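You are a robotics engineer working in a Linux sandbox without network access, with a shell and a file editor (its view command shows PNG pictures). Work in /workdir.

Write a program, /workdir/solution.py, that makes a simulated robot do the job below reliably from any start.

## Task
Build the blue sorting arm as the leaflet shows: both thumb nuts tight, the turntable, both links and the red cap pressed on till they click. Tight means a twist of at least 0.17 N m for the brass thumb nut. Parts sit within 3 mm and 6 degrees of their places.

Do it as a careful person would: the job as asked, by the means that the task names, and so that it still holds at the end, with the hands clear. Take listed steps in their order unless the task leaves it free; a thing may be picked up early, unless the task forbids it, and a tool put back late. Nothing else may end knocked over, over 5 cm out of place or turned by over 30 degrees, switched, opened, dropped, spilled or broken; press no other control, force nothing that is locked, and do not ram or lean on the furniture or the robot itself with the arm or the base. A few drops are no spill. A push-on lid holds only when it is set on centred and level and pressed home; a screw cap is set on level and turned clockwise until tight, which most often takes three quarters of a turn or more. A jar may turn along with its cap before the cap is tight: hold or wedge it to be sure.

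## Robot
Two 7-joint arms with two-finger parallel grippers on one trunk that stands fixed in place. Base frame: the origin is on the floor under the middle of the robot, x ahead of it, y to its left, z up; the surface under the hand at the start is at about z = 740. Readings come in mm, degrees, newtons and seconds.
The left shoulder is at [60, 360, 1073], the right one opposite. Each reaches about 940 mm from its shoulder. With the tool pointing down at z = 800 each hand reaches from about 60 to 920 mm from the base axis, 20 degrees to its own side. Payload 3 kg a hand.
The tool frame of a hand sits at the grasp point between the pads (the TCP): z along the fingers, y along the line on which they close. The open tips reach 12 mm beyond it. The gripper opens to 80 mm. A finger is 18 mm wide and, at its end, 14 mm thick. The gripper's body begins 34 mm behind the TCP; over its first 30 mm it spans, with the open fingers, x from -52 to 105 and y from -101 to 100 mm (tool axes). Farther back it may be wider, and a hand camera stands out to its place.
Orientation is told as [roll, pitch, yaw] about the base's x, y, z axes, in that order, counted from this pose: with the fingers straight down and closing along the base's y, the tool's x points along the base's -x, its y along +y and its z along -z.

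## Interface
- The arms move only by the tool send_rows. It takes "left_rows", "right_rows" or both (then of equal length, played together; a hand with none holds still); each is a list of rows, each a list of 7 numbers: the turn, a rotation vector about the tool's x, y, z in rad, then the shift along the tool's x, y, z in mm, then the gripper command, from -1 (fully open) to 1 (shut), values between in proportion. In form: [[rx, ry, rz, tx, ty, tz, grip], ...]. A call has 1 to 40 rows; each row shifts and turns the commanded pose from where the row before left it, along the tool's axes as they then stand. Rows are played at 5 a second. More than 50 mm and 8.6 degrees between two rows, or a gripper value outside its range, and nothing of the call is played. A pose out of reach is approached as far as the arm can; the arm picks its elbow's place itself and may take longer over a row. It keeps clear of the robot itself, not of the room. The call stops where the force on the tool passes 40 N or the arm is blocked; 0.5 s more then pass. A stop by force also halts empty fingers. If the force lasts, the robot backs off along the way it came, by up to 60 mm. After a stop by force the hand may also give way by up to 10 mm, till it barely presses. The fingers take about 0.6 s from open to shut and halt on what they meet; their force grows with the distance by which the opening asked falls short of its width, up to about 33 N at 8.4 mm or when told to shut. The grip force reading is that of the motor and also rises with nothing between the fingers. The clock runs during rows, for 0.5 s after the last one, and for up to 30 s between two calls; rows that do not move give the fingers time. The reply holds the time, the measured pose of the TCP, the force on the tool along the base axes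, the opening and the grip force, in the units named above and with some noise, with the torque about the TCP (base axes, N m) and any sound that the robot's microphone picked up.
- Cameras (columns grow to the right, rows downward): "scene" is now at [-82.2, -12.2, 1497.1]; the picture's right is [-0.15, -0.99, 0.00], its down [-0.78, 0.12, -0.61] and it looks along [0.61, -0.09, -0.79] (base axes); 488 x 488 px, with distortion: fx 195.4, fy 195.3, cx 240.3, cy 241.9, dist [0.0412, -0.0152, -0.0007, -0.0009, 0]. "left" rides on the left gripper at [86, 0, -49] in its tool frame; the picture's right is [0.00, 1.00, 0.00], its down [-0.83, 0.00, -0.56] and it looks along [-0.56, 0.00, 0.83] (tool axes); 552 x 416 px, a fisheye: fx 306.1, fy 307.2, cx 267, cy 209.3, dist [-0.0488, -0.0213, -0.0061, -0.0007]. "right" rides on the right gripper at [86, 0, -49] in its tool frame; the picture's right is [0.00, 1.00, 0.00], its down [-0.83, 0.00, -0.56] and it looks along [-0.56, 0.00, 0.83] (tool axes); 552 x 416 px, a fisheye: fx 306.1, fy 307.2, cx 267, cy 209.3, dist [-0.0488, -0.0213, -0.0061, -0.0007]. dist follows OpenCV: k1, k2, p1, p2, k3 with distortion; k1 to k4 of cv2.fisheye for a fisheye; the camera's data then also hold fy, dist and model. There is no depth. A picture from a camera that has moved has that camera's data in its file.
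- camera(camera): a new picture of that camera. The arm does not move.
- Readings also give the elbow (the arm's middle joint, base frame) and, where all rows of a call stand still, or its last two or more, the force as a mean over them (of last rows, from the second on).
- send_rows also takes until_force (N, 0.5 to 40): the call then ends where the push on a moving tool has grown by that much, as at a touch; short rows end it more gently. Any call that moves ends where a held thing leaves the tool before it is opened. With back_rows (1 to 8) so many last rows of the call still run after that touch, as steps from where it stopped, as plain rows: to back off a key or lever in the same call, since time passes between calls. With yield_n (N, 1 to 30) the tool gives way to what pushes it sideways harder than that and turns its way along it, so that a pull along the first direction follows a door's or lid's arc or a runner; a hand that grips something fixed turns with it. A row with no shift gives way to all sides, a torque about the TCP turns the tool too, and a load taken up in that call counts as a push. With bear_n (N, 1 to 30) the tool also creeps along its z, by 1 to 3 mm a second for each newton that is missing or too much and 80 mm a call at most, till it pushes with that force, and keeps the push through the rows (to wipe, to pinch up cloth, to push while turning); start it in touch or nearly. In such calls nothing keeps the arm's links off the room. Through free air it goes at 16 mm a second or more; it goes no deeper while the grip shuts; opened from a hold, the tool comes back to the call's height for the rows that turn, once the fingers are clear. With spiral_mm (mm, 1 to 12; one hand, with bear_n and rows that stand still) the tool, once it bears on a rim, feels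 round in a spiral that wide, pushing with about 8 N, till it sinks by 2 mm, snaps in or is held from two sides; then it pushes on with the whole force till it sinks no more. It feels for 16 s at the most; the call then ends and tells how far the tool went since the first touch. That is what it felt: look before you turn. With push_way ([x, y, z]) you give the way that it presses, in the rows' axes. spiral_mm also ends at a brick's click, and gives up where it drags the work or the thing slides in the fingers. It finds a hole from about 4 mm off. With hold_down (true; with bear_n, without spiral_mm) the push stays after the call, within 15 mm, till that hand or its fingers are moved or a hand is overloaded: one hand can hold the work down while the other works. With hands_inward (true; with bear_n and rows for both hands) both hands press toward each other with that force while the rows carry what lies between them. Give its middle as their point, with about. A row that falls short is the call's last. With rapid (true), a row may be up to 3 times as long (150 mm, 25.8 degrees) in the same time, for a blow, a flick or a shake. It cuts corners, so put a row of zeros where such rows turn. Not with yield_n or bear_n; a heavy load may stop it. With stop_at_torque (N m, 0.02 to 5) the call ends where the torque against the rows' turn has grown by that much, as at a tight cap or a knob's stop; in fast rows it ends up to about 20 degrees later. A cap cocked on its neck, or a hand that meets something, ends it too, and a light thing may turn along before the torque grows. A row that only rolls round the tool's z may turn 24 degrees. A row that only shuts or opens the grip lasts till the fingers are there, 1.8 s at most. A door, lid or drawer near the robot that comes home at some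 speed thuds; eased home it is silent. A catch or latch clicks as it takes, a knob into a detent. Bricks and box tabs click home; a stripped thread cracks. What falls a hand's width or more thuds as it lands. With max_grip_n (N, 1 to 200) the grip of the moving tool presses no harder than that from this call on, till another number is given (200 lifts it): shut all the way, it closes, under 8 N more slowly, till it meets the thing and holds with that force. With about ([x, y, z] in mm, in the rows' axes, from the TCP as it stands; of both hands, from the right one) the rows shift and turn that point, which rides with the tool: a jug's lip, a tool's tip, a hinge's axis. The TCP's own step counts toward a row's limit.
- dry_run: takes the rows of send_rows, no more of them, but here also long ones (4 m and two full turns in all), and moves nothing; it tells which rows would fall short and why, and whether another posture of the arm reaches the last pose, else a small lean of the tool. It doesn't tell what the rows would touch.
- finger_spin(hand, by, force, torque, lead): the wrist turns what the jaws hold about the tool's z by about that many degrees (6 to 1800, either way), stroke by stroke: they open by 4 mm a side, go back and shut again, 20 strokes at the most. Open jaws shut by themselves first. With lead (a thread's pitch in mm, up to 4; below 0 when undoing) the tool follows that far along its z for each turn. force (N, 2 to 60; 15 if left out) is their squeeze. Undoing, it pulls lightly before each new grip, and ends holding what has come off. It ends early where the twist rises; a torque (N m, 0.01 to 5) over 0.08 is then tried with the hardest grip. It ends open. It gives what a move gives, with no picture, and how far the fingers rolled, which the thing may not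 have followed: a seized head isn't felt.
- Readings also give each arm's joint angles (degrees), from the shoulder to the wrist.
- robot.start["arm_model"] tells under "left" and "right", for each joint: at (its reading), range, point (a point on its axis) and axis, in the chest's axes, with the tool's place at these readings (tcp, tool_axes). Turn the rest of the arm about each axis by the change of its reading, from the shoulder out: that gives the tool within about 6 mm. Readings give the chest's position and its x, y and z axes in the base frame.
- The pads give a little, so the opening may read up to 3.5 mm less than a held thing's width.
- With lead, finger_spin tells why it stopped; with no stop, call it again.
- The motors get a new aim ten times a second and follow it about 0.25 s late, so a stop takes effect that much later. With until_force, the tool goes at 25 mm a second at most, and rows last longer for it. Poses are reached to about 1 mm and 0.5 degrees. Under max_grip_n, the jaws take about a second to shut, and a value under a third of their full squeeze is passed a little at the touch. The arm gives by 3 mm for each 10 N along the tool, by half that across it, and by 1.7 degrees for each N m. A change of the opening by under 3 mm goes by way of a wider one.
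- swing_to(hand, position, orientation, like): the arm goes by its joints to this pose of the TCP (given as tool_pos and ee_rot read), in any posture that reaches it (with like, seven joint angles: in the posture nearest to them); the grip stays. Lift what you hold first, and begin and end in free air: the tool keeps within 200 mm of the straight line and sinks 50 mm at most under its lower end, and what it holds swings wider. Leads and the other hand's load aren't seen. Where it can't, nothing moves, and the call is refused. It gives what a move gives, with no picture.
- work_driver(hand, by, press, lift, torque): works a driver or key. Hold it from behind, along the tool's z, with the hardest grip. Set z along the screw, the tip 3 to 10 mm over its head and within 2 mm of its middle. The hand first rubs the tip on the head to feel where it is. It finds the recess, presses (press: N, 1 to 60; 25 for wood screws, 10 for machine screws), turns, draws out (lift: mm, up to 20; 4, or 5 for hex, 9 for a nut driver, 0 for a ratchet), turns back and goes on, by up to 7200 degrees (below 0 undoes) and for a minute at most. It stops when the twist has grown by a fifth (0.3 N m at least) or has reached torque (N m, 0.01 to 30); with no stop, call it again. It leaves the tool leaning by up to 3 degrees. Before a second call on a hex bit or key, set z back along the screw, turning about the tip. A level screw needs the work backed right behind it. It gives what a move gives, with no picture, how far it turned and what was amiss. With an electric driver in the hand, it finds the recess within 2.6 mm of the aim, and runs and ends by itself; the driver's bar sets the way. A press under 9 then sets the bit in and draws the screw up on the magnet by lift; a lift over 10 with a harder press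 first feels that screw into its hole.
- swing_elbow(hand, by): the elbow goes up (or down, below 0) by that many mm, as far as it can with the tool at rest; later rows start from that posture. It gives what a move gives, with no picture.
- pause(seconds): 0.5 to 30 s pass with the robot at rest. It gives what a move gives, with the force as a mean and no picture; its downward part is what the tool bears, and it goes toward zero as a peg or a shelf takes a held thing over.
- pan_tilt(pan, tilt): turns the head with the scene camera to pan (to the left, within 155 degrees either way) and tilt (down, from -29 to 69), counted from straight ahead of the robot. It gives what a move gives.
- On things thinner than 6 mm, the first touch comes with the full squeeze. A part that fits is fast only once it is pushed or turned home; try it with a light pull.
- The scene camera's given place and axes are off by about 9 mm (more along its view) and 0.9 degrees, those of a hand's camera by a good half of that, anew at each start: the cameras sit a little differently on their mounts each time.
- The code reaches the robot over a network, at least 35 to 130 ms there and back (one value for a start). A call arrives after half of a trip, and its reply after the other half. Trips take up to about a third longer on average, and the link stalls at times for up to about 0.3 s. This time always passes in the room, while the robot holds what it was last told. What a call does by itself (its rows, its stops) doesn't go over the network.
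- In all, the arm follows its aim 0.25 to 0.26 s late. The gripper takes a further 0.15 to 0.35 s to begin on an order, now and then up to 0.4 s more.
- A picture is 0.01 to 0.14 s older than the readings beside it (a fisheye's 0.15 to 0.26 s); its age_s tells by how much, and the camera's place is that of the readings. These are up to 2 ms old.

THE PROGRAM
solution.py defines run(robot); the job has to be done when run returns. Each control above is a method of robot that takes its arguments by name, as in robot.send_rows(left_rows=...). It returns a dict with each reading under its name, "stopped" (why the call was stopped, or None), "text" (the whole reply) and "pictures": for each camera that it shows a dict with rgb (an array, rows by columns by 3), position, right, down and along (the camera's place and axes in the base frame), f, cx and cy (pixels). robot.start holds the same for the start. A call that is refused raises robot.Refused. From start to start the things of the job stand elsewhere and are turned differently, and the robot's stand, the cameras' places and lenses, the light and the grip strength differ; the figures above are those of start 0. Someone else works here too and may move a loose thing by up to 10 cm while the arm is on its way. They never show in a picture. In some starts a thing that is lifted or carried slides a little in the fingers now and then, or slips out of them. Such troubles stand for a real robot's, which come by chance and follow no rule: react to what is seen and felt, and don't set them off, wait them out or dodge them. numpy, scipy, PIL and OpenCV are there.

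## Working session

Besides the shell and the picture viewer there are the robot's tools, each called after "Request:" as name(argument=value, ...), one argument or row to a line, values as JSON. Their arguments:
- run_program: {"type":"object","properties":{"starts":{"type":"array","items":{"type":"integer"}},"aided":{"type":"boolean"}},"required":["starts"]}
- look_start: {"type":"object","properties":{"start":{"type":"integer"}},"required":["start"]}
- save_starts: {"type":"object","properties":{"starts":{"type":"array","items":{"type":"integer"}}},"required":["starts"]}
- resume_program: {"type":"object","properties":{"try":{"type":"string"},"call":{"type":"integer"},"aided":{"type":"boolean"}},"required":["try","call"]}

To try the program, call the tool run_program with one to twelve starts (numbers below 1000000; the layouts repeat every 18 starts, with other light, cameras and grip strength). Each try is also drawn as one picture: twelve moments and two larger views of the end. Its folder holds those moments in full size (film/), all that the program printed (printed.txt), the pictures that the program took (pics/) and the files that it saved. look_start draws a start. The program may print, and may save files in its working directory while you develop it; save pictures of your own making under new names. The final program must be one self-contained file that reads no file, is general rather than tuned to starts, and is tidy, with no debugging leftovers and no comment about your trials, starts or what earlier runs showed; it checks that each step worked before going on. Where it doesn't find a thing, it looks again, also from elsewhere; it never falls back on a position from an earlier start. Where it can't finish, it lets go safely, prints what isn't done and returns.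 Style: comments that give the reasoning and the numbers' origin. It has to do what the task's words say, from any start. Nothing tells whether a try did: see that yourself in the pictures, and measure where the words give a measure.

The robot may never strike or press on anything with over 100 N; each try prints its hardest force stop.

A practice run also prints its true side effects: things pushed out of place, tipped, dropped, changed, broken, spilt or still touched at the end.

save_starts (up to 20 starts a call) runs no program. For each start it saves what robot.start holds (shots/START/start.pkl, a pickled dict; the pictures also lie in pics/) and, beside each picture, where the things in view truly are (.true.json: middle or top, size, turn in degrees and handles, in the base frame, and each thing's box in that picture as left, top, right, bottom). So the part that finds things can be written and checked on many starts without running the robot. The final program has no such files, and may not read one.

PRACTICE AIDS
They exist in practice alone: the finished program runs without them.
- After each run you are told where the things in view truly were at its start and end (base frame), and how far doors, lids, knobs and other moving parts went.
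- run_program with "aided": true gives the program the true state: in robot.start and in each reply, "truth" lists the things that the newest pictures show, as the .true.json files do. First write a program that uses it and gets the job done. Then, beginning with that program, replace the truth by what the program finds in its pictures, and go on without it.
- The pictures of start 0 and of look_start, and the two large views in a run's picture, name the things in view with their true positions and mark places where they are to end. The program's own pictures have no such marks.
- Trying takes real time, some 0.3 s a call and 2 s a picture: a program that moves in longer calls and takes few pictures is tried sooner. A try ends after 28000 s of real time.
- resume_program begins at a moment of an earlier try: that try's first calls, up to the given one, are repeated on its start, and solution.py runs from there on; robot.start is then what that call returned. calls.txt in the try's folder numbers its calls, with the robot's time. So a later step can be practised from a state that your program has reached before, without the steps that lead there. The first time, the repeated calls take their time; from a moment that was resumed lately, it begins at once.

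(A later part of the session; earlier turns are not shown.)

```bash
cd /workdir; cat src/75_plan.py src/77_push.py src/80_job.py
```

```text
# --------------------------------------------------------------------------------------------
# Planning a carry
# --------------------------------------------------------------------------------------------

HOVER = 26.0   # room under a carried part when it is looked at, enough for one that has slid in the fingers

# Leans and heights at which a part may be let go; the steep ones turn a flat part right over.
LEANS = [(8, 0), (16, 0), (24, 0), *itertools.product((36, 48, 60, 68), (0, 20))]

# pose: the part's, as the grip takes it, which may be any that looks alike.
Carry = collections.namedtuple('Carry', 'cost arm tool pose width berth')


class Berth:
    """Where a part is to be put: its poses there with their prices, the way in, and for how far it is guided."""

    def __init__(self, poses, prices=0, way=-Z, lead=0, final=False):
        self.poses, self.prices, self.way, self.lead, self.final = poses, prices, way, lead, final

    def station(self, room, arm, part, grips):
        return Station(room, arm, part, grips, self.poses, -self.way * (self.lead + HOVER), self.prices)


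class Planner:
    """Plans for one part, as the room stands now."""

    def __init__(self, room, part):
        self.room, self.part, self.kind = room, part, part.kind
        # A link looks the same from both sides, but unless it has fallen it keeps facing as it was laid out.
        self.alike = self.kind.alike[:1 if self.kind is LINK and self.kind.steepness(part.pose) < 45 else None]
        goal = room.goal(part, part.thread)
        self.home = Berth(goal @ self.alike, 0, goal[:3, :3] @ part.place[:3, :3].T @ part.way,
                          part.lead - part.thread, final=True)
        # The move that frees it: up, unless it is half way home.
        self.out = (HOVER + 20) * (-self.home.way if room.off_goal(part)[0] < part.lead + 2 else Z)

    def spots(self):
        """Level places on the board and beside it, with room for a leaning hand and in easy reach; near ones first."""
        room, radius = self.room, self.part.shape.radius
        grid = np.array(list(itertools.product(range(-200, 101, 10), range(-520, 481, 10), [0])), float)
        edge = (abs(grid - BOARD.middle) - (BOARD.high - BOARD.low) / 2)[:, :2].max(1)
        grid[edge > 0, 2] = -MAT
        grid = apply(room.board.pose, grid[(abs(edge) > radius + 10) & (grid[:, 0] > radius - 210)])
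        grid = grid[room.slab_gap(grid + (radius + 5) * Z, False) > radius + 4]
        points = room.cloud(grid, 250, self.part)
        free = cKDTree(points[points[:, 2] > TABLE + MAT + 1, :2]).query(grid[:, :2])[0] - radius
        stretch = np.min([abs(norm(grid - arm.chain.shoulder) - 600) for arm in room.arms], 0)
        worth, found = np.where(free > 10, np.minimum(free, 110) - 0.2 * stretch, -np.inf), []
        while len(found) < 4 and np.isfinite(worth.max()):
            found.append(grid[worth.argmax()])
            worth[norm(grid - found[-1]) < 150] = -np.inf
        return sorted(found, key=lambda spot: norm(spot - self.part.middle))

    def stopover(self, spot, rest, yaws=YAWS):
        """A berth on the floor.  The hand can't tilt far there, so the part may be let go leaning, if it falls back."""
        kind, leans = self.kind, [(X, 0, 0)]
        corners, height = apply(rest, kind.shape.corners), apply(rest, kind.centre)[2]
        for toward in (X, -X, Y, -Y):
            tipping = math.degrees(math.atan((corners[corners[:, 2] < 0.5] @ toward).max() / height))
            leans += [(np.cross(Z, toward), lean, lift) for lean, lift in LEANS if lean < max(0.7 * tipping, tipping - 10)]
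        poses = np.array([shift(lift * Z) @ kind.grounded(spin(axis, lean) @ rest) for axis, lean, lift in leans])
        return Berth((shift(spot) @ yaws[:, None] @ poses).reshape(-1, 4, 4),
                     np.tile([(lean + lift) / 8 for _, lean, lift in leans], len(yaws)))

    def rests(self, steepest):
        return sorted((r for r in self.kind.rests if self.kind.steepness(r) <= steepest), key=self.kind.steepness)

    def racks(self):
        return [] if self.part.rack is None else [Berth(self.room.board.pose @ self.part.rack @ self.alike, 1, lead=20)]

    def uprighter(self, pose, spots):
        """Berths in which the part would stand clearly more upright than at a pose."""
        steepest = self.kind.steepness(pose) - 35
        return [self.stopover(spot, rest) for rest in self.rests(steepest) for spot in spots] + (self.racks() if steepest > 0 else [])

    def takings(self, pose):
        """Stations for the hands that can take the part at a pose, the nearer hand first."""
        poses = pose @ self.alike
        grips = all_grips(self.kind).usable(self.part.shape, poses)
        stations = [Station(self.room, arm, self.part, grips, poses, self.out, taking=True)
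                    for arm in sorted(self.room.arms, key=lambda arm: norm(pose[:3, 3] - arm.chain.shoulder))]
        return [station for station in stations if best_grip(grips, [station])]

    def carry(self, takings, berths, limit=math.inf):
        """The cheapest carry from one of the stations to one of the berths, or None."""
        plan = None
        for taking, berth in itertools.product(takings, berths):
            arm, grips = taking.arm, taking.grips
            if found := best_grip(grips, [taking, berth.station(self.room, arm, self.part, grips)], limit):
                plan, limit = Carry(found[0], arm, *taking.best(found[1]), grips.widths[found[1]], berth), found[0] - 0.3
        return plan

    def detour(self, takings, steepest):
        """A carry to a stopover, with the part so turned there that the next carry takes it home or more upright."""
        for rest, spot in itertools.product(self.rests(steepest), self.spots):
            onward, plan, limit = [self.home, *self.uprighter(rest, [spot])], None, math.inf
            for yaws in [YAWS] if self.kind.round and abs(rest[2, 2]) > 0.99 else YAWS[:, None]:
                berth = self.stopover(spot, rest, yaws)
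                if (first := self.carry(takings, [berth], limit - 3)) \
                        and (second := self.carry(self.takings(berth.poses[0]), onward, limit - first.cost)):
                    plan, limit = first, first.cost + second.cost - 0.5
            if plan:
                return plan
        return None

    def next_carry(self):
        """Straight home if a fair grip allows it; else to a place where the part stands more upright, or more freely."""
        pose, steepness = self.part.pose, self.kind.steepness(self.part.pose)
        if here := self.takings(pose):
            return (self.carry(here, [self.home], 9) or self.carry(here, self.uprighter(pose, []), 9)
                    or self.detour(here, steepness - 35) or self.carry(here, [self.home])
                    or self.carry(here, self.uprighter(pose, self.spots)) or self.detour(here, 180))
        # It may lean farther than the hand can.  The pads still hold it if they meet it halfway, good enough for a stopover.
        up = max((k * axis for k in BOTH for axis in pose[:3, :3].T), key=lambda axis: axis[2])
        halfway = Thing(self.part.shape, align(up, up + Z, self.part.middle) @ pose)
        here = self.takings(shift((self.part.bottom - halfway.bottom) * Z) @ halfway.pose) if angle(up, Z) < 36 else []
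        return self.detour(here, steepness - 35) or self.detour(here, 180) if here else None

    def anywhere(self):
        """Berths for the part in the fingers; at worst it is put down as it hangs, from a little height."""
        berths = self.racks()
        hanging = self.kind.grounded(frame(self.part.pose[:3, :3]))
        for i, spot in enumerate(self.spots):
            for rest in self.kind.rests:
                berths.append(self.stopover(spot, rest))
                berths[-1].prices += i + self.kind.steepness(rest) / 20
            berths += [Berth(shift(spot + height * Z) @ YAWS @ hanging, 10 + i + height) for height in (0, 8, 20)]
        return berths


def berthing(room, arm, berths):
    """The cheapest (berth, part's pose there) for the part in the fingers, or None."""
    grips, plan, limit = Grips([inv(arm.hold)], [round(arm.held_width + 0.5)], [0]), None, math.inf
    for berth in berths:
        station = berth.station(room, arm, arm.part, grips)
        if found := best_grip(grips, [station], limit):
            limit, plan = found[0], (berth, station.best(0)[1])
    return plan
# --------------------------------------------------------------------------------------------
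# Planning a push.  The palm is 200 mm wide and only 46 mm behind the fingertips, so no grip
# reaches a part that has fallen close to something tall; the shut fingers can mostly push it out.
# --------------------------------------------------------------------------------------------

def stances(part, way):
    """Tool poses with the shut fingertips 4 mm behind a part, to push it that way; those that turn it least first."""
    across, centre = np.cross(Z, way), apply(part.pose, part.kind.centre)
    cloud = apply(part.pose, part.shape.cloud) - centre
    angles = np.array(list(itertools.product(range(0, 360, 15), (0, 20, -20, 35, 50), (0, 20, -20))))
    turns = np.array([pointing((0, 0, 0), bearing(way) + yaw, pitch) @ spin(X, roll) for yaw, pitch, roll in angles])
    tips = moved(turns, np.array(list(itertools.product((-9, 9), (-14, 14), (12, 4)))))
    low = tips[..., 2].min(1)
    lowest = np.array([corners[corners[:, 2] < z + 3].mean(0) for corners, z in zip(tips, low)])
    nose = np.outer((tips @ way).max(1), way) + np.outer(lowest @ across, across) + np.outer(low, Z)
    tools, costs = [np.zeros((0, 4, 4))], [[]]
    for aside, height in itertools.product((0, 8, -8, 16, -16, 26, -26, 38, -38), (1.5, 8, 16)):
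        z = part.bottom + height - centre[2]
        above = cloud[cloud[:, 2] > z + 2.5]
        if (abs(above @ across - aside) < 5).any():
            rear = (above[abs(above @ across - aside) < 17] @ way).min()
            tools.append(turns.copy())
            tools[-1][:, :3, 3] = centre + (rear - 4) * way + aside * across + z * Z - nose
            costs.append(abs(angles[:, 1:]).sum(1) + 20 * abs(np.sin(np.radians(angles[:, 0]))) + 3 * abs(aside) + 2 * height)
    return np.vstack(tools)[np.argsort(np.concatenate(costs))]


def free_pushes(room, part):
    """The level shifts that a part is free to make, each with the stances from which the hand is free to follow."""
    body = apply(part.pose, part.shape.cloud) + 1.5 * Z   # lifted off what it lies on
    points, boxes = thin(room.cloud(part.middle[None], 280, part), 4.0), hand_boxes(0, 0, BACK)

    def overlap(move):
        return sum(thing.shape.inside(apply(inv(thing.pose), body + move)).sum() for thing in room.things(part))

    def clear(tools):
        left = np.flatnonzero(room.corner_gap(tools, hand_corners(boxes)) > 0.8)
        return left[hand_gap(tools[left], boxes, points) > 3]

    for way in YAWS[:, :3, 0]:
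        tools = stances(part, way)
        tools = tools[clear(tools)]
        tools = tools[hand_gap(tools, boxes, thin(body, 3.0)) > 2]
        tools = tools[::1 + len(tools) // 300]
        for move in np.outer(range(16, 121, 8), way):
            tools = tools[clear(shift(move) @ tools)]
            if not len(tools) or overlap(move) > overlap(0) + 3:
                break
            yield move, tools


def plan_push(room, part):
    """The arm, its stance and the shift that take a part to where there is most room; or None."""
    points, body = np.vstack([room.cloud(part.middle[None], 300, part), part.middle + 999]), part.marks
    tall, low = (cKDTree(points[points[:, 2] > part.bottom + height, :2]) for height in (35, 3))

    def worth(move):
        """Room for the palm and for the fingers, well within the table and off the leaflet."""
        place = apply(inv(room.board.pose), part.middle + move)[:2]
        return (min(tall.query((part.middle + move)[:2])[0], 110) + 2 * min(low.query((body + move)[:, :2])[0].min(), 22)
                - norm(place - np.clip(place, (-190, -480), (70, 420))) - 0.1 * abs(norm(move) - 60))

    for move, tools in sorted(free_pushes(room, part), key=lambda push: -worth(push[0])):
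        for arm in sorted(room.arms, key=lambda arm: norm(part.middle - arm.chain.shoulder)):
            left = [tool for tool in tools if not any(np.less(apart(tool, bad), (12, 25)).all() for bad in arm.shunned)]
            for before, after in ((SAME, SAME), (shift(move), SAME), (SAME, shift(-BACK * Z))):
                if len(left):
                    joints, spare = arm.chain.solve(before @ left @ after)
                    left = np.array(left)[(spare > 8) & (room.link_gap(arm, joints, room.parked(room.other(arm))) > 12)]
            if len(left):
                return arm, left[0], move
    return None
# --------------------------------------------------------------------------------------------
# The job
# --------------------------------------------------------------------------------------------

PITCH = 1.0    # the nuts go down by 1 mm a turn
ATTEMPTS = 12  # carries for one part, stopovers included


class Job:
    def __init__(self, robot):
        self.room = Room([Arm(robot, side) for side in ('left', 'right')])
        self.eyes = Eyes(self.room)
        self.twist = 0.25   # N m for the nuts: half as much again as the 0.17 that the task asks for

    def go(self, arm, pose):
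        self.eyes.use(arm)
        if not self.room.travel(arm, pose):
            raise Trouble(f'the {arm.side} hand has no clear way there')

    def reach_for(self, arm, part, tool, width):
        """Bring the open fingers round a part, looking once more on the way."""
        arm.shunned.append(tool)
        arm.asked = width + SPARE
        self.go(arm, tool @ shift(-BACK * Z))
        try:
            self.eyes.check(self.eyes.picture(arm), part)
        except Trouble:
            arm.shunned.pop()
            raise
        arm.glide(tool @ shift(-4 * Z), 5, until_force=4)
        if not arm.stopped:
            arm.settle(tool @ shift(-4 * Z), 1.0)
            arm.glide(tool, 2, until_force=4)
        if not arm.near(tool, 3, 3):
            arm.glide(arm.aim @ shift(-BACK * Z))
            raise Trouble('the fingers met something on their way to it')
        arm.shunned.pop()

    def take(self, part, carry, out):
        _, arm, tool, pose, width, _ = carry
        self.reach_for(arm, part, tool, width)
        arm.open(0)
        arm.send(still=2)
        # By the task, the opening may read up to 3.5 mm less than the width held.
        if not max(width - 4, 2) < arm.opening < width + 2:
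            arm.shunned.append(tool)
            self.let_go(arm, width)
            raise Trouble(f'the fingers did not close on its {width:.0f} mm')
        # The pads have centred and squared it; the hand's miss remains along them.
        miss = untwist(inv(arm.pose) @ tool) * (1, 0, 1, 0, 1, 0)
        arm.part, arm.hold, arm.held_width = part, twist(miss) @ inv(tool) @ pose, arm.opening
        part.fitted = part.fast = False
        arm.glide(shift(out) @ arm.aim, 5, until_force=12)
        if arm.stopped:
            arm.shunned.append(tool)
            self.let_go(arm, width)
            raise Trouble('it is caught on something')

    def let_go(self, arm, width):
        if arm.part:
            arm.part.pose, arm.part = arm.pose @ arm.hold, None
        arm.open(width + SPARE)
        arm.send(still=1)
        arm.glide(arm.aim @ shift(-BACK * Z))

    def bring(self, arm, berths, thorough):
        """Carry the held part to just before a berth and look at it there; returns the berth and its pose in it."""
        for _ in range(3):
            plan = berthing(self.room, arm, berths)
            if not plan:
                break
            berth, pose = plan
            hover = shift(-berth.way * (berth.lead + HOVER)) @ pose
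            self.go(arm, hover @ inv(arm.hold))
            # The hand's own camera sees a link edge on, and so may not tell that it has sunk.
            view = self.eyes.measure_hold(arm, thorough or arm.part.kind is LINK)
            if np.less(apart(arm.pose @ arm.hold, hover), (5, 5)).all():
                if berth.final:
                    self.eyes.measure_mates(arm.part, self.eyes.build_views + [view])
                return berth, pose
        raise Trouble('the hand can not bring it there as it is held')

    def seat(self, arm, entry, home):
        """Feel the held part along the way between two tool poses; returns how far short of the end it stays."""
        way = unit(home[:3, 3] - entry[:3, 3])

        def short():
            return (home[:3, 3] - arm.pose[:3, 3]) @ way

        arm.glide(entry, 5, until_force=4)
        if not arm.stopped:
            arm.settle(entry)
        for _ in range(4):
            arm.glide(shift(way * (short() + 2)) @ arm.aim, 2, until_force=3)
            before = short()
            if arm.clicked or before < 1.5:
                break
            # A plain push first: a spiral drags the work about when the part is already in its slot.
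            arm.bear(way, 6)
            if short() > max(before - 1.5, 2.5) and not arm.clicked:
                arm.bear(way, 6, spiral_mm=3)
            if short() > before - 1.5 or short() < 1.5:
                break
        return short()

    def press(self, arm, entry, home):
        """Set a part on its upright shaft and press it till it clicks; whether it did."""
        if self.seat(arm, entry, home) < 5:
            for force in (8, 13, 18):
                if not arm.clicked:
                    arm.bear(-Z, force)
        return arm.clicked

    def push_on(self, arm, entry, home):
        """Push a link onto its level shaft till it clicks; whether it did.

        The loose stack under the shaft gives way at 1 N, leaning by 3/4 of a degree for each mm and
        lifting the shaft's tip.  So depth tells nothing, and the link has to lean and rise along.
        The click takes 2 N, while 6 N lever the side plate up: with no click at 3.5, another aim is tried.
        """
        way = unit(home[:3, 3] - entry[:3, 3])
        across, hole = np.cross(Z, way), apply(home @ arm.hold, LINK_HOLE)
        for aside, up in ((0, 1.2), (0, 2.8), (1.6, 1.6), (-1.6, 1.6), (0, -0.3)):
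            aim = shift(aside * across + up * Z)
            arm.glide(aim @ entry, 4, until_force=6)
            if arm.stopped:
                break
            arm.settle(aim @ entry)
            for depth in (-3, -1.5, 0, 1.5, 3, 4, 5, 6, 7, 8):
                if not arm.clicked and -arm.force @ way < 3.5:
                    beyond = max(depth + 1.3, 0)
                    arm.glide(aim @ shift(depth * way + 0.08 * beyond * Z) @ spin(across, 0.75 * beyond, hole) @ home, 2)
            if arm.clicked:
                arm.glide(aim @ shift(-0.6 * Z) @ home, 2)
                break
        return arm.clicked

    def insert(self, arm, berth, pose):
        """One go at sliding the held part into a berth; where it fails, the part is drawn back."""
        part = arm.part
        entry = shift(-berth.way * (berth.lead + 3)) @ pose
        if berth.final:
            entry, pose = (part.kind.nearest(self.room.goal(part, back), pose) for back in (part.lead + 3, part.thread))
        entry, home = entry @ inv(arm.hold), pose @ inv(arm.hold)
        clicks, arm.clicked = berth.final and part.clicks, False
        if clicks:
            done = (self.push_on if part.kind is LINK else self.press)(arm, entry, home)
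        else:   # half of the shortest guided way, 6 mm, tells a part that is in from one that stands on the rim
            done = self.seat(arm, entry, home) < 3
        if not done:
            farthest = arm.pose
            arm.glide(shift(-3 * berth.way) @ farthest)   # the push ends first, lest that pass for a pull
            arm.glide(shift(-berth.way * HOVER) @ entry, 4, until_force=10)
            if not arm.stopped:
                return False
            arm.glide(farthest, 3, until_force=10)   # it holds against a pull, so it is on after all
        part.fast = clicks
        return True

    def lower(self, arm, pose):
        """Set the held part down by touch."""
        arm.glide(shift(4 * Z) @ pose @ inv(arm.hold), 4, until_force=3)
        if not arm.stopped:
            arm.glide(shift(-12 * Z) @ arm.aim, 2, until_force=3)

    def put(self, arm, berths):
        """Put the held part in a berth and let go; True if that was its final place."""
        for again in (False, True, True):
            berth, pose = self.bring(arm, berths, again)
            if not berth.lead:
                self.lower(arm, pose)
            if not berth.lead or self.insert(arm, berth, pose):
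                self.let_go(arm, arm.held_width + 0.5)
                return berth.final
        arm.part.balked = berth.final
        raise Trouble('it does not go in')

    def push(self, part, arm, tool, move):
        """Push a part along with the shut fingers; 5 N end it, well before the board would slide."""
        self.reach_for(arm, part, tool, -SPARE)
        arm.shunned.append(tool)
        arm.glide(shift(move + 4 * unit(move)) @ tool, 4, until_force=5)
        part.lose(part.middle + (arm.pose - tool)[:3, 3])
        arm.glide(shift(-4 * unit(move)) @ arm.aim)
        arm.glide(arm.aim @ shift(-BACK * Z))

    def free_hands(self):
        for arm in self.room.arms:
            if arm.part:
                self.eyes.measure_hold(arm)
                self.put(arm, Planner(self.room, arm.part).anywhere())

    def tighten(self, nut):
        """Screw a nut down from straight above, with the fingertips 2 mm short of its underside."""
        room = self.room
        grips = Grips([shift(0, 0, 14.2) @ POINTING_DOWN], [24.5], [0])
        nut.pose = shift(0, 0, max(nut.pose[2, 3] - room.goal(nut)[2, 3], 0)) @ room.goal(nut)
        stations = [Station(room, arm, nut, grips, nut.pose @ NUT.alike, HOVER * Z) for arm in room.arms]
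        found = [(best[0] - 0.5 * (s.arm is self.eyes.active), s) for s in stations if (best := best_grip(grips, [s]))]
        if not found:
            raise Trouble('no hand reaches it from straight above')
        station = min(found, key=lambda f: f[0])[1]
        arm = station.arm
        self.reach_for(arm, nut, station.best(0)[0], 24.5)
        arm.settle(station.best(0)[0])
        # Fingers that roll without taking the nut along must not run down onto the clamp plate.
        lowest = room.goal(nut)[2, 3] + 12.3
        for _ in range(4):
            turns = min((arm.pose[2, 3] - lowest) / PITCH, 3)
            if turns > 0.3 and not arm.stopped:
                # A lighter squeeze slips on the tight nut before the twist is felt to rise.
                arm.read(arm.robot.finger_spin(hand=arm.side, by=360 * turns, force=30, torque=self.twist, lead=PITCH))
                arm.aim, arm.asked = arm.pose, arm.opening
        tight = 'torque asked for' in arm.stopped
        arm.glide(arm.aim @ shift(-BACK * Z))
        if not tight:
            self.twist = max(self.twist - 0.02, 0.2)   # a weak grip may slip short of it
            raise Trouble('it did not come tight')

    def attempt(self, part):
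        """One carry of the part, to its place or to a stopover."""
        eyes = self.eyes
        part.missing = False
        eyes.find_lost()
        if part.pose is None or not eyes.measure(part):
            raise Trouble('it is not to be seen')
        if not self.is_on(part):
            planner = Planner(self.room, part)
            carry = planner.next_carry()
            if not carry:
                if push := plan_push(self.room, part):
                    return self.push(part, *push)
                part.lose()   # it may have been seen wrongly
                raise Trouble('there is no grip on it')
            self.take(part, carry, planner.out)
            if not self.put(carry.arm, [carry.berth]):
                return
            if not eyes.verify(part, part.thread):
                raise Trouble('it does not sit in its place')
        if part.thread:
            part.fitted = False
            self.tighten(part)
            if not eyes.verify(part):
                raise Trouble('it is tight, but not down on the clamp plate')
        part.pose, part.fitted = part.kind.nearest(part.pose, self.room.goal(part)), True

    def is_on(self, part):
        """Whether a part needs no more carrying: a nut is on its stud, another in its place and clicked if it should."""
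        if part.thread:
            off = apply(inv(self.room.goal(part)), part.pose[:3, 3])
            return norm(off[:2]) < 4 and off[2] < part.thread + 3 and part.kind.steepness(part.pose) < 15
        return part.fast == part.clicks and (self.room.off_goal(part) < (part.leeway if part.fast else 1) * ALLOWED).all()

    def advance(self, part):
        """One step toward having a part in its place."""
        room, eyes = self.room, self.eyes
        self.free_hands()
        if part.balked:   # the fault may be with what it goes into
            part.balked = False
            if not all([eyes.verify(mate) for mate in part.mates]):
                raise Trouble('what it goes on is out of place')
        self.attempt(part)
        if part.fitted:
            for arm in room.arms:
                arm.shunned.clear()
            last = all(part.fitted for part in room.parts)
            eyes.recheck(eyes.close_views(room.base.marks + 60 * Z, 260) if last else eyes.build_views)

    def next_part(self):
        """The first part in the leaflet's order that is not in its place, or None.

        The clamp plate can wedge on the studs with one end up.  The nut on that end draws it flat,
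        while the other would lock it so: hence the nut over the higher end goes first.
        """
        room = self.room
        left = [part for part in room.parts if not part.fitted]
        if left and left[0].kind is NUT:
            up = next(part for part in room.parts if part.kind is PLATE).pose[:3, 2]
            return min((part for part in left if part.kind is NUT), key=lambda nut: room.goal(nut)[:3, 3] @ up)
        return left[0] if left else None

    def build(self):
        """Work on one part after the other, till none is left or one has used up its attempts."""
        attempts = collections.Counter()
        while (part := self.next_part()) and attempts[part] < ATTEMPTS:
            attempts[part] += 1
            succeeds(part.name, self.advance, part)

    def finish(self):
        """Set down what is still held, and take both hands clear."""
        any(succeeds('setting down', self.free_hands) for _ in range(3))
        for arm in self.room.arms:
            any(succeeds('clearing the hands', self.eyes.park, arm) for _ in range(3))


def succeeds(what, action, *arguments):
    """Whether an action goes through.  After a Trouble, a refused call or any other fault the robot stands still."""
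    try:
        action(*arguments)
    except Exception as fault:
        print(f'{what}: {fault}')
        return False
    return True


def run(robot):
    job = Job(robot)
    if any(succeeds('looking round', job.eyes.survey) for _ in range(3)):
        job.build()
    job.finish()
    left = [part.name for part in job.room.parts if not part.fitted]
    print('Not done: ' + ', '.join(left) if left else 'The sorting arm is built.')
```

```bash
cd /workdir; cat build.sh; cat dev/log.py; cat dev/x4.py; cat dev/ed.py; cat dev/st.py; cat dev/brief.py
```

```text
#!/bin/sh
# ./build.sh [extra dev files]  -> solution.py (and dev/sol.py for offline use)
cd /workdir
python3 - "$@" <<'P'
import glob,sys
body='\n\n\n'.join(open(f).read().strip('\n') for f in sorted(glob.glob('src/*.py')))+'\n'
open('dev/sol.py','w').write(body)
open('solution.py','w').write(body+''.join('\n\n'+open(f).read() for f in sys.argv[1:]))
P
python3 -m py_compile solution.py
# ---- dev tail: logging and saving of views
import pickle, time, os, traceback, builtins
LOG = open('log.txt', 'w')
CLOCK = [0.0]; TRUTH = [None]
np.set_printoptions(suppress=True, linewidth=200, precision=1)
def log(*a):
    builtins.print(f'[{CLOCK[0]:6.1f}]', *a, file=LOG, flush=True)
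def print(*a):
    log('PRINT', *a); builtins.print(*a)
def p6(T):
    return None if T is None else np.r_[T[:3, 3], Rotation.from_matrix(T[:3, :3]).as_euler('xyz', degrees=True)].round(1)
def d6(T):
    return untwist(T) * np.repeat([1, 180 / math.pi], 3)
SHOTS = []
class Tap:
    def __init__(s, r): s.r = r; s.start = r.start; s.Refused = r.Refused; s.last = None; s.n = 0
    def __getattr__(s, k):
        f = getattr(s.r, k)
        def g(**kw):
            s.n += 1
            out = f(**kw)
            if k == 'camera': s.last = out
            CLOCK[0] = out.get('clock', CLOCK[0])
            if out.get('truth'): TRUTH[0] = out['truth']
            side = kw.get('hand') or ('left' if 'left_rows' in kw else 'right')
            opts = {a: b for a, b in kw.items() if a in ('until_force', 'bear_n', 'spiral_mm', 'yield_n', 'by')}
            if k != 'dry_run' and k != 'camera' and (out.get('stopped') or out.get('heard') or 'bear_n' in opts or 'by' in opts):
                log(f'      #{s.n}', opts, np.array(out[side + '_tool_pos']), 'F', np.array(out[side + '_force']), 'o', out[side + '_opening'],
                    str(out.get('stopped') or '').replace('the force on the tool changed by as much as was asked', 'touch')[:70].split(';')[0], 'HEARD ' + str(out['heard']) if out.get('heard') else '',
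                    out.get('fingers rolled', ''))
            if k == 'dry_run' and 'every row' not in out['text']: log('      dry', out['text'][:150])
            return out
        return g
WORDS = {'large servo': 'large servo', 'clamp plate': 'clamp', 'thumb nut': 'nut', 'turntable': 'turntable', 'side plate': 'side', 'small servo': 'small', 'bridge': 'bridge', 'link': 'link', 'electromagnet': 'electro', 'wooden head': 'head', 'forearm': 'forearm', 'red cap': 'cap'}
def true(part, pose=None):
    pose = part.pose if pose is None else pose
    ts = [t for t in TRUTH[0] or [] if WORDS[part.kind.name] in t['name']]
    if not ts or pose is None: return ''
    m = apply(pose, part.shape.middle); t = min(ts, key=lambda t: norm(m - t['centre']))
    return f"err {m - t['centre']} tilt {angle(pose[:3, 2], Z):.0f}/{t['tilt']} yaw {bearing(pose[:3, 0]):.0f}/{t['yaw'] + 90:.0f}"
def wrap(cls, name, before=None, after=None):
    f = getattr(cls, name)
    def g(self, *a, **k):
        if before: before(self, *a, **k)
        out = f(self, *a, **k)
        if after: after(out, self, *a, **k)
        return out
    setattr(cls, name, g)
def shot(v, self, arm):
    r = arm.robot.last; v.number = len(SHOTS)
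    SHOTS.append(dict(side=arm.side, call=arm.robot.n, tool=arm.pose, given=arm.camera.given, mount=arm.camera.mount, truth=r.get('truth'), tag=traceback.extract_stack()[-3].name + '/' + traceback.extract_stack()[-5].name,
                      pic={k: x for k, x in r['pictures'][arm.side].items() if k != 'rgb'}, arms=[(a.opening, a.pose) for a in self.room.arms], holds=[a.part and a.hold for a in self.room.arms],
                      flags=[(p.fitted, p.fast) for p in self.room.parts], poses=[t.pose for t in (self.room.base, self.room.board, self.room.racks, self.room.leaflet, *self.room.parts)]))
    pickle.dump(SHOTS, open('shots.pkl', 'wb'))
wrap(Eyes, 'picture', None, shot)
SHARES = []
_refine = refine
def refine(*a, **k):
    SHARES.append(_refine(*a, **k)); return SHARES[-1]
def surveyed(out, self):
    log('base', p6(self.room.base.pose), 'leaflet', p6(inv(self.room.base.pose) @ self.room.leaflet.pose))
    for p in self.room.parts:
        if p.rack is None or p.pose is None or p.kind is FOREARM: log('  ', p.name, p6(p.pose))
wrap(Eyes, 'survey', None, surveyed)
wrap(Eyes, 'measure', None, lambda out, s, p: log(f'  measure v{len(SHOTS) - 1}', p.name, out, f'{SHARES[-1]:.2f}', p6(p.pose), true(p)))
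wrap(Eyes, 'verify', None, lambda out, s, p, raised=0: log(f'  verify v{len(SHOTS) - 1}', out, f'{SHARES[-1]:.2f}', p.pose is not None and d6(inv(s.room.base.pose @ p.place) @ p.pose), true(p), 'base', p6(s.room.base.pose)[[0, 1, 5]]))
H = [None]
wrap(Eyes, 'measure_hold', lambda s, a, t=0: (H.__setitem__(0, a.hold), SHARES.clear()), lambda out, s, a, t=0: log(f'  hold v{len(SHOTS) - 1}', np.round([SHARES[0], max(SHARES[-3:])], 2).tolist(), len(SHARES) > 4 and 'TWO' or '', 'change', np.r_[apply(a.hold, a.part.kind.centre) - apply(H[0], a.part.kind.centre), d6(a.hold @ inv(H[0]))[3:]], true(a.part)))
wrap(Eyes, 'find_lost', lambda s: s.room.lost() and log('  find', [(p.name, p.last_seen) for p in s.room.lost()]))
wrap(Job, 'advance', lambda s, p: log('==', p.name, f'#{s.room.arms[0].robot.n}'))
wrap(Job, 'take', lambda s, p, c, out: log('  take', c.arm.side, 'w', c.width, 'tcp', (inv(c.pose) @ c.tool)[:3, 3], 'tilt %.0f yaw %.0f cost %.1f' % (angle(c.tool[:3, 2], -Z), bearing(-c.tool[:3, 0]), c.cost),
                                          'home' if c.berth.final else f'STOPOVER {c.berth.poses[0][:3, 3]} steep {p.kind.steepness(c.berth.poses[0]):.0f}'),
     lambda out, s, p, c, o: log('  taken o', c.arm.opening, 'miss', d6(c.arm.hold @ inv(inv(c.tool) @ c.pose))))
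wrap(Job, 'seat', lambda s, a, entry, home: log('  seat at', p6(home @ a.hold), 'tilt %.0f' % angle(a.pose[:3, 2], -Z), f'#{a.robot.n}'),
     lambda out, s, a, entry, home: log(f'  seated short {out:.1f}', 'click' if a.clicked else '', d6(inv(home @ a.hold) @ a.pose @ a.hold)))
wrap(Job, 'press', None, lambda out, s, a, entry, home: log('  pressed', 'click' if a.clicked else 'NO CLICK', d6(inv(home @ a.hold) @ a.pose @ a.hold)))
PUSH = []
def pushed(out, s, a, entry, home):
    log('  pushed', 'click' if a.clicked else 'NO CLICK', ' '.join(PUSH[1:])); PUSH.clear()
def glided(out, a, pose, step=8, **k):
    if PUSH:
        d = apply(inv(PUSH[0][0]), apply(a.pose @ a.hold, LINK_HOLE)) - LINK_HOLE; way = PUSH[0][1]
        PUSH.append(('\n         ' if step > 3 else '') + '%.1f,%.1f/%.1f%s' % (d @ PUSH[0][0][:3, :3].T @ way, d[2], -a.force @ way, '!' * a.clicked))
wrap(Job, 'push_on', lambda s, a, entry, home: (PUSH.clear(), PUSH.append((home @ a.hold, unit(home[:3, 3] - entry[:3, 3])))), pushed)
wrap(Arm, 'glide', None, glided)
wrap(Job, 'insert', None, lambda out, s, a, berth, pose: out or log('  INSERT FAILED'))
wrap(Job, 'lower', None, lambda out, s, a, pose: log('  lowered', d6(inv(pose) @ a.pose @ a.hold), 'tilt %.0f' % angle(a.pose[:3, 2], -Z)))
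wrap(Arm, 'swing', None, lambda out, s, q: log('      swing', s.side, out, np.degrees(q).round(), s.stopped))
wrap(Eyes, 'shown', None, lambda out, s, p, v: out[0] < 0.55 and out[1] > 60 and log('      shown', p.name, f'{out[0]:.2f} {out[1]:.0f}'))
def succeeds(what, action, *arguments):
    try: action(*arguments)
    except Exception as fault:
        print(f'{what}: {fault}')
        if not isinstance(fault, Trouble): log('Error', traceback.format_exc())
        return False
    return True
_play = Arm.play
def play(self, poses, **options):
    _play(self, poses, **options)
    d = apart(self.pose, self.aim)
    if not options and (d[0] > 8 or d[1] > 4) and len(poses) < 40: log('      lag', self.side, len(poses), np.round(d, 1), np.degrees(self.joints).round())
Arm.play = play
_run = run
def run(robot):
    try: _run(Tap(robot))
    except Exception:
        log(traceback.format_exc()); builtins.print(traceback.format_exc()[-600:])
    log('end, cpu', round(time.process_time()), 'pictures', len(SHOTS))
# experiment: drag every loose part once
def run(robot):
    try:
        job = Job(Tap(robot)); job.eyes.survey(); room = job.room
        for p in room.parts:
            if p.kind in (SERVO, TURNTABLE, BRIDGE, MAGNET, HEAD, CAP) or p.name in ('left thumb nut', 'left small servo'):
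                def one():
                    job.eyes.find_lost(); job.eyes.measure(p); before = p.pose
                    d = plan_push(room, p)
                    if not d: return log('NO DRAG', p.name)
                    log('DRAG', p.name, 'steep %.0f' % p.kind.steepness(p.pose), d[0].side, 'tilt %.0f' % angle(d[1][:3, 2], -Z), 'move', d[2], 'tool', d[1][:3, 3])
                    job.push(p, *d); job.eyes.find_lost()
                    log('DRAGGED', p.name, p.pose is not None and (p.middle - apply(before, p.shape.middle), p.kind.steepness(p.pose)))
                succeeds(p.name, one)
        job.finish()
    except Exception: log(traceback.format_exc())
def sub(f, old, new):
    f='/workdir/src/'+f if '/' not in f else f
    s = open(f).read()
    assert s.count(old) == 1, (f, old, s.count(old))
    open(f, 'w').write(s.replace(old, new))
def cut(f, a, b, new):
    f='/workdir/src/'+f if '/' not in f else f
    s = open(f).read(); assert s.count(a)==1,(f,a,s.count(a)); i = s.index(a); j = s.index(b, i) if b else len(s)
    open(f, 'w').write(s[:i] + new + s[j:])
"""state(run, i): job rebuilt with the kinematic Mock at a logged picture"""
from mock import *
def state(d,i):
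    SS=pickle.load(open('/workdir/runs/'+d+'/shots.pkl','rb')); n=int(d.split('start')[1]); s=SS[i]
    r=Mock(n%18); job=Job(r); room=job.room
    for t,p in zip((room.base,room.board,room.racks,room.leaflet,*room.parts),s['poses']): t.pose=p
    for p,f in zip(room.parts,s['flags']): p.fitted,p.fast=f
    for k,(a,(o,p)) in enumerate(zip(room.arms,s['arms'])):
        a.pose=a.aim=p; a.opening=a.asked=o; a.joints=s['joints'][k] if 'joints' in s else a.chain.solve(p[None])[0][0]
        m=r.arms[a.side]; m.pose,m.joints,m.opening=p,a.joints,o
    return job,SS
def p6(T):
    return None if T is None else np.r_[T[:3, 3], Rotation.from_matrix(T[:3, :3]).as_euler('xyz', degrees=True)].round(1)
"""short report of a batch: python3 dev/brief.py 020"""
import sys,glob,re
for d in sorted(glob.glob(f'/workdir/runs/{sys.argv[1]}_*'),key=lambda d:int(d.split('start')[1])):
    L=open(d+'/log.txt').read().splitlines(); n=int(d.split('start')[1])
    snaps=sum('HEARD snap' in l for l in L); tq=sum('torque asked' in l for l in L)
    print(f'--- {n} (layout {n%18}) snaps {snaps} tight {tq} spirals {sum("spiral_mm" in l for l in L)} unseated {sum("INSERT FAILED" in l for l in L)} stopovers {sum("STOPOVER" in l for l in L)} swings {sum(" swing " in l for l in L)} lag {sum(" lag " in l for l in L)}',re.sub(' +',' ',L[-1]))
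    last=None
    for l in L:
        if 'PRINT' in l or 'Error' in l or ('HEARD' in l and 'snap' not in l) or 'find [' in l:
            t=re.sub(' +',' ',l).replace('PRINT ','').replace('array','')[:150]
            if t.split(']',1)[-1]!=last: print('   ',t)
            last=t.split(']',1)[-1]
```

```bash
cd /workdir; cat dev/mock.py; cat dev/why.py; ls; ls tries 2>/dev/null | tail -20
```

```text
"""kinematic mock: runs the whole job with perfect vision. python3 mock.py N.."""
from p1 import *
import sol,traceback
np.set_printoptions(suppress=True,linewidth=200,precision=0)
class Refused(Exception): pass
class Mock:
    Refused=Refused
    def __init__(s,n):
        s.start=Fake(n).start; s.arms={k:Arm(s,k) for k in('left','right')}; s.t=0; s.swings=0; s.calls=0; s.grip=None; s.q3=0; s.heard=None; s.spins=0
    def reply(s,stopped=None):
        s.calls+=1; r=dict(stopped=stopped,heard=s.heard,text='')
        for k,a in s.arms.items():
            r.update({k+'_tool_pos':a.pose[:3,3],k+'_ee_rot':Rotation.from_matrix((a.pose@POINTING_DOWN)[:3,:3]).as_euler('xyz',degrees=True),k+'_joint angles':np.degrees(a.joints),k+'_force':[0,0,0],k+'_ft_torque':[0,0,0],k+'_opening':a.opening})
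        return r
    def path(s,kw):
        k='left' if 'left_rows' in kw else 'right'; a=s.arms[k]; rows=np.array(kw[k+'_rows']); assert len(rows)<=40
        P=[a.pose]
        for r in rows: P+=between(P[-1],P[-1]@twist(np.r_[r[3:6],r[:3]]),15,4)
        q=a.joints; Q=[]; c=a.chain
        for p in P:
            for _ in range(2): q=np.clip(c.follow([p],q)[0],c.middle-c.span,c.middle+c.span)
            Q.append(q)
        Q=np.array(Q)
        return a,rows,np.array(P),Q,norm(c.miss(np.array(P),c.place(Q)[2])).max()<.03
    def dry_run(s,**kw): s.calls+=1; return dict(text='every row is in reach' if s.path(kw)[4] else 'no')
    def send_rows(s,**kw):
        a,rows,P,Q,ok=s.path(kw); assert norm(rows[:,3:6]).max()<=50 and np.degrees(norm(rows[:,:3])).max()<=8.6
        if not ok: print('      OUT OF REACH',traceback.extract_stack()[-5].name,np.degrees(Q[-1]))
        a.pose,a.joints=P[-1],Q[-1]; s.q3=max(s.q3,np.degrees(abs(Q[:,2]).max())); s.t+=.5+.2*len(rows)
        a.opening=max((1-rows[-1,6])*40,s.grip-.5 if s.grip and rows[-1,6]>.99 else 0)
        s.heard='snap' if {'press','push_on'}&{f.name for f in traceback.extract_stack()} else None
        return s.reply()
    def swing_to(s,hand,position,orientation,like):
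        a=s.arms[hand]; a.pose=frame(Rotation.from_euler('xyz',orientation,degrees=True).as_matrix(),position)@POINTING_DOWN
        s.t+=.6+abs(like-np.degrees(a.joints)).max()/40; a.joints=np.radians(like); s.swings+=1; return s.reply()
    def finger_spin(s,**kw): s.spins+=1; return s.reply('torque asked for' if s.spins%3==0 else None)
def job_for(n,room0):
    r=Mock(n); job=Job(r); room=job.room
    for a,b in zip((room.base,room.board,room.racks,room.leaflet,*room.parts),(room0.base,room0.board,room0.racks,room0.leaflet,*room0.parts)):
        a.pose=b.pose; a.fitted=getattr(b,'fitted',False)
    return r,job
Eyes.picture=lambda s,arm: (setattr(arm.robot,'pics',getattr(arm.robot,'pics',0)+1),View(np.full((40,200,3),100,np.uint8),arm.camera,arm.pose,[]))[1]
sol.slid=lambda part,gripped,*a:(.7,gripped); sol.fit=lambda *a,**k:None; sol.refine=lambda *a,**k:.8; sol.agreement=lambda *a,**k:(.8,500)
def measure(s,p):
    s.close_views(p.marks,130+p.shape.radius,p)
    if not hasattr(p,'seen'): p.seen=1
    elif p.bottom<TABLE+MAT+25 and s.room.off_goal(p)[0]>10 and not(p.rack is not None and apart(p.pose,s.room.board.pose@p.rack)[0]<3):
        p.pose=p.kind.levelled(p.pose); p.pose=p.kind.rolled(shift(0,0,s.room.floor(p.middle)-p.bottom)@p.pose)
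    return True
Eyes.measure=measure
_take=Job.take
def take(s,p,c,out): c.arm.robot.grip=c.width; _take(s,p,c,out)
Job.take=take
def lower(s,arm,pose): arm.glide(pose@inv(arm.hold))
Job.lower=lower
def succeeds(what,action,*a):
    try: action(*a)
    except Trouble as e: print('   ',what,e); return False
    return True
sol.succeeds=succeeds
if __name__=='__main__':
  for n in map(int,sys.argv[1:]):
    r,job=job_for(n,setup(n)); t0=time.time(); e=job.eyes
    for arm in job.room.arms[::-1]:
        e.sweep(arm); own=[]
        while len(own)<4 and (v:=e.look(arm,job.room.base.marks+Z,200,own,job.room.base,60)): own.append(v)
        if len(own)<4: print('    calib views',len(own))
    job.build(); job.finish()
    print('layout',n,'left',[p.name for p in job.room.parts if not p.fitted],'t %.0f calls %d pics %d swings %d q3 %.0f cpu %.0f'%(r.t,r.calls,r.pics,r.swings,r.q3,time.time()-t0),flush=True)
from st import *
def why(self, arm, end):
        chain, start = arm.chain, arm.aim
        posture, spare = chain.solve(end[None])
        print('posture',np.degrees(posture),spare)
        low, top = sorted((start[2, 3], end[2, 3]))
        heights = [low + lift for lift in (50, 110) if low + lift < top - 30] + [top]
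        heights += [top + lift for lift in (30, 70, 120, 190) if top + lift < 1160]
        arches = [[shift(0, 0, max(height - pose[2, 3], 0)) @ pose for pose in (start, end)] for height in heights]
        for swung, (a, b) in itertools.product((False, True), [(start, end), *arches] if spare[0] > 0 else []):
            up, down = [start, *between(start, a, 11)], between(b, end, 11)
            rising, over = chain.follow(up, arm.joints), chain.solve(b[None], posture)[0][0]
            count = 2 + int(max(norm(b[:3, 3] - a[:3, 3]) / 11, np.degrees(abs(over - rising[-1])).sum() / 5))
            crossing = np.linspace(rising[-1], over, count)
            across = chain.place(crossing)[2]
            if not swung:
                across[:, :3, 3] = np.linspace(a[:3, 3], b[:3, 3], count)
                crossing = chain.follow(across, rising[-1])
            tools = np.array([*up, *across, *down])
            joints = np.vstack([rising, crossing, chain.follow(down, crossing[-1])])
            gap = self.gaps(arm, tools, joints)
            gone = np.cumsum(np.r_[0, norm(np.diff(tools[:, :3, 3], axis=0))])
            wanted = np.minimum(*(min(own - 1, 0.6 * own) + 0.1 * np.maximum(far - 15, 0)
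                                  for own, far in ((gap[0], gone), (gap[-1], gone[-1] - gone))))
            first, last = len(up), len(up) + count - 1
            k=(gap-np.minimum(wanted,16)).argmin()
            print(swung,a[2,3].round(),'spare %.0f'%chain.spare(tools, joints, 0.03)[len(up) + 3:].min(initial=0),'q3 %.0f'%np.degrees(abs(joints[:,2]).max()),'dev %.0f'%np.degrees(abs(joints[-1]-posture).max()),
                  'gap short %.0f'%(gap-np.minimum(wanted,16)).min(),tools[k,:3,3],'link %.0f'%self.link_gap(arm,joints,self.other(arm).joints)[k],'swing gap %.0f'%gap[first:last+1].min())
if __name__=='__main__':
  for i in (95,97):
    job,SS=state('033_start58',i); room=job.room; a=room.arms[1]
    why(room,a,room.parking(a))
__pycache__
build.sh
dev
pics
runs
shots
solution.py
src
src_v1
src_v2
src_v3
src_v4
start0
tab.py
v
```

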